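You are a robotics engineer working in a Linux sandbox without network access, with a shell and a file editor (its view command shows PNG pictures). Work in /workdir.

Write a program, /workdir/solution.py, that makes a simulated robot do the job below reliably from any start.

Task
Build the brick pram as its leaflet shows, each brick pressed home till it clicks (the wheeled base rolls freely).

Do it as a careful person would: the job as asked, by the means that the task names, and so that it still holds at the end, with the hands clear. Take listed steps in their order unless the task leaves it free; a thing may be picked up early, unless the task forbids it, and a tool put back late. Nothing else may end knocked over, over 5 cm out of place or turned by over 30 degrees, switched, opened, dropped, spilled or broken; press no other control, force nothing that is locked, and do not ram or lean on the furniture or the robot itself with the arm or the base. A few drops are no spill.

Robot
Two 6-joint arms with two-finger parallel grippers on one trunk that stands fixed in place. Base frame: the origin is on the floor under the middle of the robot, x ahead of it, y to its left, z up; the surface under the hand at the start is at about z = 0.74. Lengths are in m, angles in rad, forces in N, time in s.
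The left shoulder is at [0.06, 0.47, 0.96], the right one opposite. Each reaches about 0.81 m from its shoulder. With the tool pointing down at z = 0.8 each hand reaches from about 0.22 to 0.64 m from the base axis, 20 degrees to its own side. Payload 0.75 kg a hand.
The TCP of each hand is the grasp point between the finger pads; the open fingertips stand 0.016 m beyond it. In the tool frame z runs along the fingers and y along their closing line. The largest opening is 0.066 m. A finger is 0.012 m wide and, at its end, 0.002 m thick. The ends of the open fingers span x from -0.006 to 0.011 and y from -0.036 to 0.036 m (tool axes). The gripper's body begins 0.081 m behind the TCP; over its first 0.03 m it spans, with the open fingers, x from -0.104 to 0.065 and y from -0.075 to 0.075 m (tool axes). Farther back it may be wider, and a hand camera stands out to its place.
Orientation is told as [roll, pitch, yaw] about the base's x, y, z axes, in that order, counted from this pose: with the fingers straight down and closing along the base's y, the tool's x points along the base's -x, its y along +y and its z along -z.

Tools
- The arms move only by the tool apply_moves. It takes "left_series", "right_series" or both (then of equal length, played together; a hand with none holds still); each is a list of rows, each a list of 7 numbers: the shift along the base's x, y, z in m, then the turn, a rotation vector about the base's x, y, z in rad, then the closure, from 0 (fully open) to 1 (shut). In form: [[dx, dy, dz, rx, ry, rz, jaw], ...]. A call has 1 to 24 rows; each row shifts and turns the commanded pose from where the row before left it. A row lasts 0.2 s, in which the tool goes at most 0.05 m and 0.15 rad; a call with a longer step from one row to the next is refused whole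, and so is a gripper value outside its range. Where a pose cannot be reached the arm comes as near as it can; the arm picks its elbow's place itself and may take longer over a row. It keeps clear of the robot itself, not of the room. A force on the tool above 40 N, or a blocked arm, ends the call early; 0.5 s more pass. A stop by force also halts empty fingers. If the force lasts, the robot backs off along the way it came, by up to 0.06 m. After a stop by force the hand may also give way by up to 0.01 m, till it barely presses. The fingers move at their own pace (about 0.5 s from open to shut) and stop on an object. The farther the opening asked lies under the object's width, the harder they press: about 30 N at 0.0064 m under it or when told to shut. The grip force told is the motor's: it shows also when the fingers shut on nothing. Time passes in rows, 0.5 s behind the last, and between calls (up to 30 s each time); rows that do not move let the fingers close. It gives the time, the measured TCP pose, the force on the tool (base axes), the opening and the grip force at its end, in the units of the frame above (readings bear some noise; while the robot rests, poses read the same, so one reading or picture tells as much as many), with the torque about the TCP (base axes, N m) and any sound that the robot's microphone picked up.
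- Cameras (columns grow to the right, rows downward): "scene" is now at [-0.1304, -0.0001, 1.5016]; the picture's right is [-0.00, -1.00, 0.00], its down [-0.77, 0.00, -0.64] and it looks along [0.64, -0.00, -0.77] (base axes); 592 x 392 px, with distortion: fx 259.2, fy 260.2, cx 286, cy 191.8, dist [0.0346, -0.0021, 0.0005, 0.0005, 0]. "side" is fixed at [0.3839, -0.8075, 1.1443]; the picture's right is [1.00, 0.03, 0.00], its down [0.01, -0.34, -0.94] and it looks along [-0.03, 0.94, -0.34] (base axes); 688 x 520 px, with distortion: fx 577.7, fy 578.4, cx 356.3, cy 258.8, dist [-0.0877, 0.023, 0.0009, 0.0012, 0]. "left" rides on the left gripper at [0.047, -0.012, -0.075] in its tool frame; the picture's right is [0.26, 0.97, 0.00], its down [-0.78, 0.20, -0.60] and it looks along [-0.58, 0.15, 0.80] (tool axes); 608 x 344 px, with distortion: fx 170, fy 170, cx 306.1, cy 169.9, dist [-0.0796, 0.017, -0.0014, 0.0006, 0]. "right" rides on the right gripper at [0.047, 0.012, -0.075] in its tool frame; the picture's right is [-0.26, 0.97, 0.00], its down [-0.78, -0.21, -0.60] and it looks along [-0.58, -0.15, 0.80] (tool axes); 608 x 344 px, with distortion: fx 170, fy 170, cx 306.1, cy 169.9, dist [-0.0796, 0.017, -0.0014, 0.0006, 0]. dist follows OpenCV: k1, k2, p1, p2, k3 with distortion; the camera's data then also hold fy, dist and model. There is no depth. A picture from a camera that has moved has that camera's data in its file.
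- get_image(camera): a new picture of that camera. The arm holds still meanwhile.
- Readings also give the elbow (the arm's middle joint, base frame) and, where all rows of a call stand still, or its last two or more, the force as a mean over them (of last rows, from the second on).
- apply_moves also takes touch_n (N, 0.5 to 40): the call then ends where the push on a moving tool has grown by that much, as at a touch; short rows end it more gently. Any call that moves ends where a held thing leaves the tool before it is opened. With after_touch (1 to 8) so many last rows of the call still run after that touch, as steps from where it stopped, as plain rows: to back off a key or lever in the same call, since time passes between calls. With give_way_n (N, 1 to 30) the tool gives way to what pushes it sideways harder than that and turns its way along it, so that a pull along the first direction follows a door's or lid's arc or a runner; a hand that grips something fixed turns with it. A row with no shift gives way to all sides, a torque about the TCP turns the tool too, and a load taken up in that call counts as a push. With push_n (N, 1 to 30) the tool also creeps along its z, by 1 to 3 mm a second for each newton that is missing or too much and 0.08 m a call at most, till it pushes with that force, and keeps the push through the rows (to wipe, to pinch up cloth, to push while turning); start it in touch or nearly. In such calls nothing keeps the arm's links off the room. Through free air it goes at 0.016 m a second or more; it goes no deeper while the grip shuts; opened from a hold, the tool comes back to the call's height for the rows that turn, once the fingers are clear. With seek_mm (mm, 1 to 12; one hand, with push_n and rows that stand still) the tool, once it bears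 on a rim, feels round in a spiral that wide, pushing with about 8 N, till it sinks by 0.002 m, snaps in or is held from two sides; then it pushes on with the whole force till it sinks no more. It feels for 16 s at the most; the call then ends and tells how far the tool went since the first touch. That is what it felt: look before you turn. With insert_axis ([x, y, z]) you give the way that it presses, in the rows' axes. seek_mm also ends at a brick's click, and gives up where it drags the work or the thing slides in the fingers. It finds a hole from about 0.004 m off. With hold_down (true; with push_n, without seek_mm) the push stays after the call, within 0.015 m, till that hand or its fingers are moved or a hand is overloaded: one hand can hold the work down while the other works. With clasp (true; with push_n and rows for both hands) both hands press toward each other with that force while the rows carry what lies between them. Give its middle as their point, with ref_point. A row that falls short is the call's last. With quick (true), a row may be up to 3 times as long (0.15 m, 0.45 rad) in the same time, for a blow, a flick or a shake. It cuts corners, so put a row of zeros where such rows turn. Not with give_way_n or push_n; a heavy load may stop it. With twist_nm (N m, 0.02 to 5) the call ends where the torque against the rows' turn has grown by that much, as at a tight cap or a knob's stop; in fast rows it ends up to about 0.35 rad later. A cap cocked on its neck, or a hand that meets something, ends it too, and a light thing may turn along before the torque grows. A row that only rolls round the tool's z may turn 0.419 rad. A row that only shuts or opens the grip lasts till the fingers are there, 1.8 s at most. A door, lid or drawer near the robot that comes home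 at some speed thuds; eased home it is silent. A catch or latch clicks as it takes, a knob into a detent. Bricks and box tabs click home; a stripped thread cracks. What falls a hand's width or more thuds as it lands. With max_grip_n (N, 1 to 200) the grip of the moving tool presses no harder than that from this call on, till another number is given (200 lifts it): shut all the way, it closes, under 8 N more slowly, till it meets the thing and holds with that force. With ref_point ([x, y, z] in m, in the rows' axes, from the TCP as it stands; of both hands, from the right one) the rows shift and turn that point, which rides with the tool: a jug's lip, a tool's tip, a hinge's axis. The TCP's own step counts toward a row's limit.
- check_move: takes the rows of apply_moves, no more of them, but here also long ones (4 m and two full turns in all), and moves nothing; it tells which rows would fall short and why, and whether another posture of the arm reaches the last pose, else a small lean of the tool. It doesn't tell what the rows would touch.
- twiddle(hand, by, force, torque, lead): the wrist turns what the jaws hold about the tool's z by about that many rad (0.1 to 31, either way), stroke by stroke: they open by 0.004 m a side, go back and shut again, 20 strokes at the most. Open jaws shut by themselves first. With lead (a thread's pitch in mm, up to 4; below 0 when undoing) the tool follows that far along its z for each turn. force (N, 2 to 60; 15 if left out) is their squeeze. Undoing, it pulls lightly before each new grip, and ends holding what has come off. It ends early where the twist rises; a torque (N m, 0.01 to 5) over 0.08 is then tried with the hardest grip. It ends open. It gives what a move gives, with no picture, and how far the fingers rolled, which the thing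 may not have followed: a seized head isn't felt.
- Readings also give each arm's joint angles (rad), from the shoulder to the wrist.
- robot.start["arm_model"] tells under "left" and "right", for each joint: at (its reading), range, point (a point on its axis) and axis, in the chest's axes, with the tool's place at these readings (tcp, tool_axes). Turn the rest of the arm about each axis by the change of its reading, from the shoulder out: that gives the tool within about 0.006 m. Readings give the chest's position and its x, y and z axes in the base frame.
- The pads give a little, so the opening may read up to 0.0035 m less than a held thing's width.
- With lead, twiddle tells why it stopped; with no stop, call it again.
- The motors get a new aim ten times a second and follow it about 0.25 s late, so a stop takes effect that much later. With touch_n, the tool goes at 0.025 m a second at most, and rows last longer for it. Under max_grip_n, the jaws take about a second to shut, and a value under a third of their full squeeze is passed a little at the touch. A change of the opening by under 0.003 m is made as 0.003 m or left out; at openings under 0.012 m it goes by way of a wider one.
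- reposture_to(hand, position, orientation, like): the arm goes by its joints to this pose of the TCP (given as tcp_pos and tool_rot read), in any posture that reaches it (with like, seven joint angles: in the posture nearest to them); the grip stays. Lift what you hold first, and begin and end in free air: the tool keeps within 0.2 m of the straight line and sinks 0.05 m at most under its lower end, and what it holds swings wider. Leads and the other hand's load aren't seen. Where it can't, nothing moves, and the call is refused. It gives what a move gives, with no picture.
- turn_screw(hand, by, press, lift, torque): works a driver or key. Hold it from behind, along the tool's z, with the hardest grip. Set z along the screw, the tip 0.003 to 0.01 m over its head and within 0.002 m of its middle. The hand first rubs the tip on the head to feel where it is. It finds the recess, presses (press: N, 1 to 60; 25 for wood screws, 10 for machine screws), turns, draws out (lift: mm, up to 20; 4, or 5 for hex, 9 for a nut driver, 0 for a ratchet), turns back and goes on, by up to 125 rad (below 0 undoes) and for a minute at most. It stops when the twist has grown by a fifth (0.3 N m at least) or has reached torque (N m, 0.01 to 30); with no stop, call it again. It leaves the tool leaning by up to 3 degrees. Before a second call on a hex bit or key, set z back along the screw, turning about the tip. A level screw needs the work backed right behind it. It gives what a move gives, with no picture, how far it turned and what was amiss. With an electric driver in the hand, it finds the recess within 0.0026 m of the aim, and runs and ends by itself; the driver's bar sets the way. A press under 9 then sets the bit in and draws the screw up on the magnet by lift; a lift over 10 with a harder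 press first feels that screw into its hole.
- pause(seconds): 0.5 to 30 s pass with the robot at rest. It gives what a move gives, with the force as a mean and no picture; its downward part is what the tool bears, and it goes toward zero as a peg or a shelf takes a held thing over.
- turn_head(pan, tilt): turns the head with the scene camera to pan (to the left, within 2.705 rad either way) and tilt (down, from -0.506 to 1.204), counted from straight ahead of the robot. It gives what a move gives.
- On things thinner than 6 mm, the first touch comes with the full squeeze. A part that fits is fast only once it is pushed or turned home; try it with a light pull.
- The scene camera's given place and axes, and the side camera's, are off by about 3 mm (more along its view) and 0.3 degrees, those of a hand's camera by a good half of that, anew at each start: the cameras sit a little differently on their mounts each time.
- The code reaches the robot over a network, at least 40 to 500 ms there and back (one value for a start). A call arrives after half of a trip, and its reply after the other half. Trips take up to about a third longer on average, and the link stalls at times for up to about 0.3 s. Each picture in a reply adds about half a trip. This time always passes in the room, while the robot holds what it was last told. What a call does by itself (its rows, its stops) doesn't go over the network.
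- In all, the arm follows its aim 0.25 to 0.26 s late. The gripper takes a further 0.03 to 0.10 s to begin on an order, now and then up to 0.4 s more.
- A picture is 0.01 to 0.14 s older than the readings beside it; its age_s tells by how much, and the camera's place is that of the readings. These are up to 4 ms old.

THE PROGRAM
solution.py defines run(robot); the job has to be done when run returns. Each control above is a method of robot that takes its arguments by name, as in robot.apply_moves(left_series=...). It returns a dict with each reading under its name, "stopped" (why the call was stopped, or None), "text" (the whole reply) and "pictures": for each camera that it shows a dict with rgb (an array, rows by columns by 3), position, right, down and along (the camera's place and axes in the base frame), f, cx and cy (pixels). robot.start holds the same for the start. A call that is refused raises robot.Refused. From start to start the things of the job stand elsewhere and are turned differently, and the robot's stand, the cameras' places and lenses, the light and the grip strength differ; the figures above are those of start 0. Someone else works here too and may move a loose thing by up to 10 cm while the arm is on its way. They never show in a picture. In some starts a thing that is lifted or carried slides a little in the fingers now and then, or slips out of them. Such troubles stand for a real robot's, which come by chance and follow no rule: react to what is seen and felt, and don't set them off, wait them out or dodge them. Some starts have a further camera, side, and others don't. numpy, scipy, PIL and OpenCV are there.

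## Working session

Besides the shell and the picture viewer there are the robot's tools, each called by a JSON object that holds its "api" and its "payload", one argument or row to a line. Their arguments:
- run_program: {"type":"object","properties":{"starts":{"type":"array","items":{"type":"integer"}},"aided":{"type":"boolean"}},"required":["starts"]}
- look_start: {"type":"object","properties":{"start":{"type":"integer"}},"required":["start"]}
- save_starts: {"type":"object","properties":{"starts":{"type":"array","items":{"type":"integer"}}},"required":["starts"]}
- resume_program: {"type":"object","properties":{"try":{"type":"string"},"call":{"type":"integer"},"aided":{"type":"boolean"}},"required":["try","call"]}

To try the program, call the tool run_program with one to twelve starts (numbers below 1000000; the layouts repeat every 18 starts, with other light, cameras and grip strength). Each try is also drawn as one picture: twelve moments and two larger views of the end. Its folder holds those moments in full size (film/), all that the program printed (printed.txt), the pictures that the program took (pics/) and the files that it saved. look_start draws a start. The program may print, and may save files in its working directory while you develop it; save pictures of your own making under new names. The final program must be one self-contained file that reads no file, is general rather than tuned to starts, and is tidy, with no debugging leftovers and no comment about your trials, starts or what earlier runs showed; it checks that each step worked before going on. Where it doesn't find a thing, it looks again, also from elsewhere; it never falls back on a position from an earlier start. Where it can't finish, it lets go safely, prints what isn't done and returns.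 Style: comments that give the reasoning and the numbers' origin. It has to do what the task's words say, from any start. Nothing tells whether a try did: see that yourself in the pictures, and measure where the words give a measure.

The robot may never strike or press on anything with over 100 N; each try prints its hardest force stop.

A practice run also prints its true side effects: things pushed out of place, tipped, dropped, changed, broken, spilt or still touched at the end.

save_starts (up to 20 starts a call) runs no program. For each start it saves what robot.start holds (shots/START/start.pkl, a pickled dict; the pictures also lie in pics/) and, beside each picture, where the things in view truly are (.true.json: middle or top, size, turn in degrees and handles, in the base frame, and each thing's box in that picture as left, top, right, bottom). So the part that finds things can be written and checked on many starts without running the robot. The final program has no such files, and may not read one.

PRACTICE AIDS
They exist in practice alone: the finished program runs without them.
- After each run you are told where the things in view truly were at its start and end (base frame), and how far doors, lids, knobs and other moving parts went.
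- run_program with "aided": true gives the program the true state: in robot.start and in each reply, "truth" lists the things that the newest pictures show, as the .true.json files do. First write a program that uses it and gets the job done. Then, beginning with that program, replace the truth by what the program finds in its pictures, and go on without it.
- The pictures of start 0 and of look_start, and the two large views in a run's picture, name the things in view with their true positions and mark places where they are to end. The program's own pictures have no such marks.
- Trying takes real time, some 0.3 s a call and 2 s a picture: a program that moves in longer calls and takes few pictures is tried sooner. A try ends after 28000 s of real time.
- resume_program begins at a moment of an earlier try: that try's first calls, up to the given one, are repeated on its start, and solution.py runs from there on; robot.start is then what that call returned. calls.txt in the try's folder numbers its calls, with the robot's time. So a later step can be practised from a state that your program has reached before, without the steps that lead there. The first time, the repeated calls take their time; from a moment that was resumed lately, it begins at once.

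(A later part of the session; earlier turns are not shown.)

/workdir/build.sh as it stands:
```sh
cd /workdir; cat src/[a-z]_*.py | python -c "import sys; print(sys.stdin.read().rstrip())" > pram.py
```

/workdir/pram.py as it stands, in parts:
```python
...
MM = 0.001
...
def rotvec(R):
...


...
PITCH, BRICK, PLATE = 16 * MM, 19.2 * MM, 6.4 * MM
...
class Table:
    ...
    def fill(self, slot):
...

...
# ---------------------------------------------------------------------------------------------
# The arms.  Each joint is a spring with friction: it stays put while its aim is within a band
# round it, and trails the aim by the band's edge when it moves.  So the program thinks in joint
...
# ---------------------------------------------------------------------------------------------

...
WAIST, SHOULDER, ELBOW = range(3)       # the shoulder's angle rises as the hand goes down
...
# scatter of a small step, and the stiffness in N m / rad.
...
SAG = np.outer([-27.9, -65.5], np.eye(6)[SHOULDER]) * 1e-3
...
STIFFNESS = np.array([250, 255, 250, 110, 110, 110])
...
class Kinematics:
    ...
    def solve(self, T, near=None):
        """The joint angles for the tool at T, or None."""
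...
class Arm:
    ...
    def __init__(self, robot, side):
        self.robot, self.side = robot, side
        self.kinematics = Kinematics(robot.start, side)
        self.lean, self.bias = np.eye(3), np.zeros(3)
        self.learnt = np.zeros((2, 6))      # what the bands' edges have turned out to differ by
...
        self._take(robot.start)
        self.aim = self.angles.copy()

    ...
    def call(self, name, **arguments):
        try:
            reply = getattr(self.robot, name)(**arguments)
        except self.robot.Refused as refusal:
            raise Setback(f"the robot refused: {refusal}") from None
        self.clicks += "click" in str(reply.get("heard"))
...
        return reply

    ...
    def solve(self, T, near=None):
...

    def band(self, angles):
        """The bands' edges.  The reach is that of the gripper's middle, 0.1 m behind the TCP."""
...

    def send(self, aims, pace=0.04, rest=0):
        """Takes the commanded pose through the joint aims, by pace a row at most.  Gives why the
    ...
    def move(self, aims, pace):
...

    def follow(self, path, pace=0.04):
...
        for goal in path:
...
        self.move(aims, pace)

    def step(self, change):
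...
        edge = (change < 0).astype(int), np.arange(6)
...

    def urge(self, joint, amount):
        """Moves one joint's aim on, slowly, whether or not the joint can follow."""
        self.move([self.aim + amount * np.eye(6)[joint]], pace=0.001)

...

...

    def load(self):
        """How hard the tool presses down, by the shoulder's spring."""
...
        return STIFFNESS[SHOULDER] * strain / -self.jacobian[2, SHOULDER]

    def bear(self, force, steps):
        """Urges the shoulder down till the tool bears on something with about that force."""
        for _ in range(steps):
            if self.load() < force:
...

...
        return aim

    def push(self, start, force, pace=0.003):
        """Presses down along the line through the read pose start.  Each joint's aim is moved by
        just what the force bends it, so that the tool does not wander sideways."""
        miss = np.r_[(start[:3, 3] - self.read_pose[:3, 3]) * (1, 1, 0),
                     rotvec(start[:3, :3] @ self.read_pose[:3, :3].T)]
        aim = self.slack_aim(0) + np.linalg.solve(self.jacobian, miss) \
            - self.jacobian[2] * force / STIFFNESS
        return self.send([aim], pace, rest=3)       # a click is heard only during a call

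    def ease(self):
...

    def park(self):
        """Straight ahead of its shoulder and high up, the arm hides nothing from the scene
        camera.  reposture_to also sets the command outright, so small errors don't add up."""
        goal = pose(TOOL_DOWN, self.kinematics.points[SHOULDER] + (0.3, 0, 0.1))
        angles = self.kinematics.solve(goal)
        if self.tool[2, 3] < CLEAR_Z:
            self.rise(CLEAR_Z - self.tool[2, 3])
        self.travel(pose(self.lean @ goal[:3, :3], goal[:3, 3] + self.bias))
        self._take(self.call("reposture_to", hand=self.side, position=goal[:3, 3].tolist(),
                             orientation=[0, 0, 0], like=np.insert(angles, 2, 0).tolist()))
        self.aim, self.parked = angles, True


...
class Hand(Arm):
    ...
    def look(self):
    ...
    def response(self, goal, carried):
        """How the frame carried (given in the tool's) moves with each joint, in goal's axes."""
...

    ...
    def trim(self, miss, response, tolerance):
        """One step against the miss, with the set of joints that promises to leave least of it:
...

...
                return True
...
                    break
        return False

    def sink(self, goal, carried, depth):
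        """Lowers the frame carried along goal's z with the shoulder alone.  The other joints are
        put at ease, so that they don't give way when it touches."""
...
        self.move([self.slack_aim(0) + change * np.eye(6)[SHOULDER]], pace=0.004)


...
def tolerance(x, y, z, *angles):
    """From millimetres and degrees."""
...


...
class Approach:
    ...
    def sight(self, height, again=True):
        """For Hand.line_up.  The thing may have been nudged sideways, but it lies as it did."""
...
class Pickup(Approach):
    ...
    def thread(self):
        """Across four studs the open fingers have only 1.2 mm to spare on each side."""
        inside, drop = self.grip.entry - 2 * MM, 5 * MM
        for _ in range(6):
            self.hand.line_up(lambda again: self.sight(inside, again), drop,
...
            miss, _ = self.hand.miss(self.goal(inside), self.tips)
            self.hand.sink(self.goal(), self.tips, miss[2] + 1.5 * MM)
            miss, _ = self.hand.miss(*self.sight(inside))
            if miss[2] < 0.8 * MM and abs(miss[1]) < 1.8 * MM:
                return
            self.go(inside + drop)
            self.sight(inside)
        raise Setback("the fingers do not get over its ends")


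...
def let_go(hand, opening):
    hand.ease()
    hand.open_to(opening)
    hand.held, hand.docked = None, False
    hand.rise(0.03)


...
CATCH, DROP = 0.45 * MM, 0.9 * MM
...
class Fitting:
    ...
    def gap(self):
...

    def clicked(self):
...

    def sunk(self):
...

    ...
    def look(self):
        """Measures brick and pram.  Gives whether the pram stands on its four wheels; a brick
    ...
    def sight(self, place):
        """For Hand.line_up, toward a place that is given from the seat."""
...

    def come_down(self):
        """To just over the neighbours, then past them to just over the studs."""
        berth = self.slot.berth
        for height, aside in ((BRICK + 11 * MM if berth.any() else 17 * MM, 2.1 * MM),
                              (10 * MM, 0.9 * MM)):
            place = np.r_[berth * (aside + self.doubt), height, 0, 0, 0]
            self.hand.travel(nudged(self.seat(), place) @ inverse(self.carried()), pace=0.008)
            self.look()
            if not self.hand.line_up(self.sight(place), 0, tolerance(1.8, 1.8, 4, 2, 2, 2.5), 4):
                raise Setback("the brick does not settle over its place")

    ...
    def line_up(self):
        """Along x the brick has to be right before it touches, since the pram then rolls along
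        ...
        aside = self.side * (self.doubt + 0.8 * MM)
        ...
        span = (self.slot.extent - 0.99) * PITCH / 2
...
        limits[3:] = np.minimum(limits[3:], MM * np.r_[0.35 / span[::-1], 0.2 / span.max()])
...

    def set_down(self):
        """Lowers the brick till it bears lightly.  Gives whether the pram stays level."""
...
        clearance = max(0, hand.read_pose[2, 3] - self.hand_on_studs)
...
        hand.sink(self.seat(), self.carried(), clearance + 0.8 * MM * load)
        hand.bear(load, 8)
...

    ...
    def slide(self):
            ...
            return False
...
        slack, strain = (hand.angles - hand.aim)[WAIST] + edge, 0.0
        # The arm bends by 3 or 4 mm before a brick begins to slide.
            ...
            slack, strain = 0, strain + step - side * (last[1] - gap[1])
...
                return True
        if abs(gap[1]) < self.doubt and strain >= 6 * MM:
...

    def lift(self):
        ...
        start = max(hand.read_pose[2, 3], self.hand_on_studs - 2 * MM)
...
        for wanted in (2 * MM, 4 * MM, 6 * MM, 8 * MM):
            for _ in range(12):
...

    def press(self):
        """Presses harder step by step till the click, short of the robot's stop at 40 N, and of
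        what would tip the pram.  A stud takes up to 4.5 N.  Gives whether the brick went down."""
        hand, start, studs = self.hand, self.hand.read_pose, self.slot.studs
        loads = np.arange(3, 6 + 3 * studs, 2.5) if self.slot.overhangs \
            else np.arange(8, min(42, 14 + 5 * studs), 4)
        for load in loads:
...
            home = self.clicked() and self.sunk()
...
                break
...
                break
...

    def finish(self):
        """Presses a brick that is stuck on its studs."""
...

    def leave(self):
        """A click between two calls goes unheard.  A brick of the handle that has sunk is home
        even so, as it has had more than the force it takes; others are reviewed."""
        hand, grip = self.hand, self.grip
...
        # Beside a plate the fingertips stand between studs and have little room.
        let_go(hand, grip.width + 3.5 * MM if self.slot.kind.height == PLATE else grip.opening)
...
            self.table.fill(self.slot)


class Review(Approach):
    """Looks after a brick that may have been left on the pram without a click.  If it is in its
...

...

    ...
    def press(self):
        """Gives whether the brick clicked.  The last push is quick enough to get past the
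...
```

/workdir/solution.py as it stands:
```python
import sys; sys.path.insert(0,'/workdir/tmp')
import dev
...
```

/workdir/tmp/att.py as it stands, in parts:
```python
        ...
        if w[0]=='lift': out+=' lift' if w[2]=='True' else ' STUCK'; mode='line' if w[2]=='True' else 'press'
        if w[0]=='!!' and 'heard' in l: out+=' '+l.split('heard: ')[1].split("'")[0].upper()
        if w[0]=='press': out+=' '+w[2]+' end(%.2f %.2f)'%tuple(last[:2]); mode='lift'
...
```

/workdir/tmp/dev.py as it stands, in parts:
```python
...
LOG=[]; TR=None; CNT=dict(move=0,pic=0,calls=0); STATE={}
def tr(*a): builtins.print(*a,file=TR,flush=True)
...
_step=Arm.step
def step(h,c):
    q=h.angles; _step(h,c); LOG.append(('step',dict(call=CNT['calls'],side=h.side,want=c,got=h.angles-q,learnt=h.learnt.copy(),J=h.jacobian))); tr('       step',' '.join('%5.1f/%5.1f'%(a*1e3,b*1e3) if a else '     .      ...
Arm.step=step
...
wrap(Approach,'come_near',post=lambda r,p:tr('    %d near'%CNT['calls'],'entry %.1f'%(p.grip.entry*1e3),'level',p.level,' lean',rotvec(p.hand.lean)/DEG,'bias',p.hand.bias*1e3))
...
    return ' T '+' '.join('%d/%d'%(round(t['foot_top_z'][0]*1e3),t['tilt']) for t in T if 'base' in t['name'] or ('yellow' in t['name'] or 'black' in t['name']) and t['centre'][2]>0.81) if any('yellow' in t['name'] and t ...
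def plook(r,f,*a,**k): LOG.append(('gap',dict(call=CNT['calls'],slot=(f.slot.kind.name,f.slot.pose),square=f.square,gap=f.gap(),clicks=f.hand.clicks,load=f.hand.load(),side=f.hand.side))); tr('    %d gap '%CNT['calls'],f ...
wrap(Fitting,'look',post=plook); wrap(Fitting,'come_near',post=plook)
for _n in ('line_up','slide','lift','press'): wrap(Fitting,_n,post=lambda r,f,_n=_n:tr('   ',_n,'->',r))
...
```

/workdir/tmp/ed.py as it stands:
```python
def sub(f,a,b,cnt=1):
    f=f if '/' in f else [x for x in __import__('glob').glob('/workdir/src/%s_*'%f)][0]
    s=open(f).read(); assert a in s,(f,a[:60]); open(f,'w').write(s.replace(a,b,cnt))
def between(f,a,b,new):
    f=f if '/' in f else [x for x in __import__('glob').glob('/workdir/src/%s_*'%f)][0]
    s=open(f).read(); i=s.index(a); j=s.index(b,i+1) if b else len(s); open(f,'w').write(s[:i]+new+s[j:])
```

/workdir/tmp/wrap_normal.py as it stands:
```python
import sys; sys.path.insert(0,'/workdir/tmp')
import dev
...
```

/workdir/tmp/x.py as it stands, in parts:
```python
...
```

{"api": "run_program", "payload": {
  "starts": [0]
}}

```text
start 0: the program ran to its end; ended at 388 s after 333 calls; force stops 0; side effects: none; picture: runs/034_start0/film.png
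truly, at the start (base frame, m): dark grey wheeled base middle [0.416, 0.023, 0.767], turned 2.0 degrees; blue two-by-four brick middle [0.403, -0.299, 0.761], turned 98.0 degrees; white two-by-four brick middle [0.327, 0.243, 0.761], turned 92.0 degrees; blue two-by-four brick middle [0.391, 0.215, 0.761], turned 94.0 degrees; white two-by-two brick middle [0.389, 0.363, 0.761], turned 95.0 degrees; pink two-by-two building plate middle [0.394, 0.296, 0.754], turned 87.0 degrees; blue one-by-four brick middle [0.423, -0.217, 0.761], turned 138.0 degrees; blue one-by-four brick middle [0.279, -0.152, 0.761], turned 92.0 degrees; red two-by-four brick middle [0.406, -0.145, 0.761], turned 93.0 degrees; red two-by-four brick middle [0.326, 0.342, 0.761], turned 93.0 degrees; red two-by-four sloped brick middle [0.338, -0.15, 0.761], turned 3.0 degrees; yellow round brick middle [0.269, 0.369, 0.761], turned -90.0 degrees; yellow round brick middle [0.276, -0.222, 0.761], turned 115.0 degrees; yellow one-by-four brick middle [0.27, 0.192, 0.761], turned 92.0 degrees; black one-by-four building plate middle [0.269, 0.293, 0.754], turned -90.0 degrees; toy wheel middle [0.381, 0.063, 0.763], turned to 0.0 degrees (shut 0.0, open 360.0)
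truly, at the end (base frame, m): dark grey wheeled base middle [0.416, 0.023, 0.767], turned 2.0 degrees; blue two-by-four brick middle [0.403, -0.299, 0.761], turned 98.0 degrees; white two-by-four brick middle [0.327, 0.243, 0.761], turned 92.0 degrees; blue two-by-four brick middle [0.391, 0.215, 0.761], turned 94.0 degrees; white two-by-two brick middle [0.389, 0.363, 0.761], turned 95.0 degrees; pink two-by-two building plate middle [0.394, 0.296, 0.754], turned 87.0 degrees; blue one-by-four brick middle [0.423, -0.217, 0.761], turned 138.0 degrees; blue one-by-four brick middle [0.279, -0.152, 0.761], turned 92.0 degrees; red two-by-four brick middle [0.406, -0.145, 0.761], turned 93.0 degrees; red two-by-four brick middle [0.326, 0.342, 0.761], turned 93.0 degrees; red two-by-four sloped brick middle [0.338, -0.15, 0.761], turned 3.0 degrees; yellow round brick middle [0.269, 0.369, 0.761], turned -90.0 degrees; yellow round brick middle [0.276, -0.222, 0.761], turned 115.0 degrees; yellow one-by-four brick middle [0.27, 0.192, 0.761], turned 92.0 degrees; black one-by-four building plate middle [0.269, 0.293, 0.754], turned -90.0 degrees
truly, parts that move: toy wheel turns from 0 (shut) to 360 (open) degrees: 0 at the start, 0 to 0 on the way, 0 at the end
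```

```bash
cd /workdir && cp tmp/wrap_normal.py solution.py; rm -f tmp/a.png; python3 tmp/x.py
```

```text
(no output)
```

View /workdir/tmp/a.png

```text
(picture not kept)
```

```bash
cd /workdir
cat > tmp/e1.py <<'E'
import sys; sys.path.insert(0,'/workdir/tmp')
from ed import *
between('e','# The arms.  Each joint','# -----','''# The arms.  Each joint is a spring with friction: it stays put while its aim is within a band
# round it, and trails the aim by the band's edge when it moves.  So the program thinks in joint
# angles, adds the edge for each joint's direction, and moves as few joints as it can.  Even so
# each move ends half a millimetre off, by chance, and fine steps have to be repeated.
''')
sub('e','TRAIL = np.array([[3.3, 9.8, 2.9, 3.3, 4.8, 4.0], [-3.0, -15.2, -14.2, -4.0, -5.3, -2.7]]) * 1e-3','TRAIL = np.array([[3.1, 10, 0.5, 3.1, 4.8, 4.0], [-3.0, -14, -14.3, -3.0, -4.3, -3.1]]) * 1e-3')
sub('e','SCATTER = np.array([0.8, 2, 1.2, 1.2, 1.5, 1.5]) * 1e-3','SCATTER = np.array([1, 2.2, 3, 2, 2.3, 2.2]) * 1e-3')
between('e','    def follow(self','    def urge(self','''    def follow(self, path, pace=0.04):
        """Takes the joints through the angles of the path.  One that need not move gets its aim
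        in the middle of its band, where it does not creep."""
        aims, angles = [], self.angles
        for goal in path:
            edges = self.band(goal) + self.learnt
            aims.append(goal + np.select([goal > angles, goal < angles], edges, edges.mean(0)))
            angles = goal
        self.move(aims, pace)

    def step(self, change):
        """A small step of the joints.  A share of what it falls short by goes into the bands'
        edges, as the friction differs from start to start."""
        goal = self.angles + change
        self.follow([goal], pace=0.012)
        edge = (change < 0).astype(int), np.arange(6)
        self.learnt[edge] += 0.2 * np.clip(goal - self.angles, -0.006, 0.006) * (change != 0)
        self.learnt = np.clip(self.learnt, -0.008, 0.008)

''')
between('e','    def load(self','    def park(self','''    def edges(self):
        return self.band(self.angles) + self.learnt

    def load(self):
        """How hard the tool presses down, by the shoulder's spring."""
        strain = (self.aim - self.angles - self.edges()[0])[SHOULDER]
        return STIFFNESS[SHOULDER] * strain / -self.jacobian[2, SHOULDER]

    def bear(self, force, steps):
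        """Urges the shoulder down till the tool bears on something with about that force."""
        for _ in range(steps):
            if self.load() < force:
                self.urge(SHOULDER, 0.003)

    def slack_aim(self, shoulder_edge=None):
        """The aim that leaves the joints at ease, with the shoulder's at an edge of its band if
        it is about to move."""
        aim = self.angles + self.edges().mean(0)
        if shoulder_edge is not None:
            aim[SHOULDER] = (self.angles + self.edges()[shoulder_edge])[SHOULDER]
        return aim

    def push(self, start, force, pace=0.003):
        """Presses down along the line through the read pose start.  Each joint's aim is moved by
        just what the force bends it, so that the tool does not wander sideways."""
        miss = np.r_[(start[:3, 3] - self.read_pose[:3, 3]) * (1, 1, 0),
                     rotvec(start[:3, :3] @ self.read_pose[:3, :3].T)]
        aim = self.slack_aim(0) + np.linalg.solve(self.jacobian, miss) \\
            - self.jacobian[2] * force / STIFFNESS
        return self.send([aim], pace, rest=3)       # a click is heard only during a call

    def ease(self):
        """Stops pressing, without moving or pulling."""
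        self.send([self.slack_aim()], pace=0.012)

''')
sub('e','''        self.closure, self.clicks, self.parked = 0.0, 0, False
''','''        self.closure, self.parked = 0.0, False
        self.clicks = self.pops = 0         # bricks heard going home and coming loose
''')
sub('e','''        self.clicks += "click" in str(reply.get("heard"))
''','''        self.clicks += "click" in str(reply.get("heard"))
        self.pops += "pop" in str(reply.get("heard"))
''')
sub('e','''        self.learnt /= 2
''','')
between('f','    def line_up(self','    def sink(self','''    def line_up(self, sight, drop, tolerance, pictures):
        """Trims till the miss is within the tolerance: by the readings, and then by a new picture.
        sight(again) gives the goal and the frame carried, from a new picture if again."""
        for count in range(pictures + 1):
            goal, carried = sight(count > 0)
            if (np.abs(self.miss(goal, carried, drop)[0]) < tolerance).all():
                return True
            for _ in range(5 if count < pictures else 0):
                self.trim(*self.miss(goal, carried, drop), tolerance)
                if (np.abs(self.miss(goal, carried, drop)[0]) < 0.85 * tolerance).all():
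                    break
        return False

''')
sub('f','''        change = self.learnt[0, SHOULDER] - depth / self.response(goal, carried)[2, SHOULDER]
''','''        change = -depth / self.response(goal, carried)[2, SHOULDER]
''')
sub('h','''        hand, load = self.hand, 1.2 if self.slot.overhangs else 2.5
''','''        hand, load = self.hand, 2 if self.slot.overhangs else 2.5
''')
sub('h','''        hand.docked = True
        hand.sink(''','''        hand.docked, self.clicks = True, hand.clicks
        hand.sink(''')
sub('h','''        edge = hand.band(hand.angles)[int(side * waist > 0), WAIST]
''','''        edge = hand.edges()[int(side * waist > 0), WAIST]
''')
sub('h','''            if self.clicked() or (abs(gap[1]) < self.doubt and gap[2] < first[2] - DROP / 2):
''','''            if abs(gap[1]) < self.doubt and gap[2] < first[2] - DROP / 2:
''')
sub('h','''        hand.ease()
        for wanted in (2 * MM''','''        hand.move([hand.slack_aim(1)], pace=0.012)
        for wanted in (2 * MM''')
between('h','    def press(self):\n        """Presses harder','    def finish','''    def press(self):
        """Presses harder step by step till the click, short of the robot's stop at 40 N, and of
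        what would tip the pram.  A stud takes up to 4.5 N.  Gives whether the brick went down."""
        hand, start, studs = self.hand, self.hand.read_pose, self.slot.studs
        loads = np.arange(3, 6 + 3 * studs, 2.5) if self.slot.overhangs \\
            else np.arange(8, min(42, 14 + 5 * studs), 4)
        for load in loads:
            # The handle's bricks stand on one another's single studs; a click may be a lower one's.
            home = self.clicked() and self.sunk()
            if home and not self.slot.overhangs:
                break
            if hand.push(start, load) or not self.look() or hand.force > 33 or home:
                break
        return self.sunk()

''')
between('h','    def leave(self):','class Review','''    def leave(self):
        """A click between two calls goes unheard.  A brick of the handle that has sunk is home
        even so, as it has had more than the force it takes; others are reviewed."""
        hand, grip = self.hand, self.grip
        home, pops = self.sunk() and (self.clicked() or self.slot.overhangs), hand.pops
        # Beside a plate the fingertips stand between studs and have little room.
        let_go(hand, grip.width + 3.5 * MM if self.slot.kind.height == PLATE else grip.opening)
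        if home and hand.pops == pops:
            self.table.fill(self.slot)


''')
sub('h','tolerance(1.8, 1.8, 4, 2, 2, 2.5), 7)','tolerance(1.8, 1.8, 4, 2, 2, 2.5), 4)')
sub('h','return self.hand.line_up(self.sight(place), 3.6 * MM, limits, 6)','return self.hand.line_up(self.sight(place), 3.6 * MM, limits, 4)')
sub('h','limits = tolerance(0.25, 0.95, 2.2, 1.2, 1.2, 30)','limits = tolerance(0.25, 0.9, 1.8, 1.2, 1.2, 6)')
sub('h','tolerance(2, 0.5, 1.6, 1.2, 2.5, 1.8), 6)','tolerance(2, 0.5, 1.6, 1.2, 2.5, 1.8), 4)')
sub('tmp/dev.py',"def step(h,c):\n    q=h.angles; _step(h,c); tr(","def step(h,c):\n    q=h.angles; _step(h,c); LOG.append(('step',dict(call=CNT['calls'],side=h.side,want=c,got=h.angles-q,learnt=h.learnt.copy(),J=h.jacobian))); tr(")
sub('tmp/dev.py',"def plook(r,f,*a,**k): LOG","def truthline():\n    T=STATE['truth'] or []; b=[t for t in T if 'base' in t['name']]\n    return ' T '+' '.join('%d/%d'%(round(t['foot_top_z'][0]*1e3),t['tilt']) for t in T if 'base' in t['name'] or ('yellow' in t['name'] or 'black' in t['name']) and t['centre'][2]>0.81) if any('yellow' in t['name'] and t['centre'][2]>0.81 for t in T) else ''\ndef plook(r,f,*a,**k): LOG")
sub('tmp/dev.py',"'sup %.2f %.2f'%(STATE['sup_brick'],STATE['sup_pram']))\nwrap(Fitting,'look'","truthline(),'sup %.2f %.2f'%(STATE['sup_brick'],STATE['sup_pram']))\nwrap(Fitting,'look'")
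sub('tmp/att.py',"        if w[0]=='!!' and 'click' in l: out+=' CLICK'","        if w[0]=='!!' and 'heard' in l: out+=' '+l.split('heard: ')[1].split(\"'\")[0].upper()")
E
python3 tmp/e1.py && sh build.sh && python3 -c "import pram" && cat solution.py
```

```text
import sys; sys.path.insert(0,'/workdir/tmp')
import dev
def run(robot): dev.run(robot,stop_after=14,max_setbacks=3,resume='auto')
```

```bash
cd /workdir; cat solution.py; wc -l src/*.py pram.py
```

```text
import sys; sys.path.insert(0,'/workdir/tmp')
import dev
def run(robot): dev.run(robot,stop_after=14,max_setbacks=3,resume='auto')
    88 src/a_head.py
   279 src/b_shapes.py
   276 src/c_vision.py
   165 src/d_survey.py
   251 src/e_arm.py
   110 src/f_hand.py
   276 src/g_plan.py
   518 src/h_skills.py
    76 src/i_main.py
  2039 pram.py
  4078 total
```

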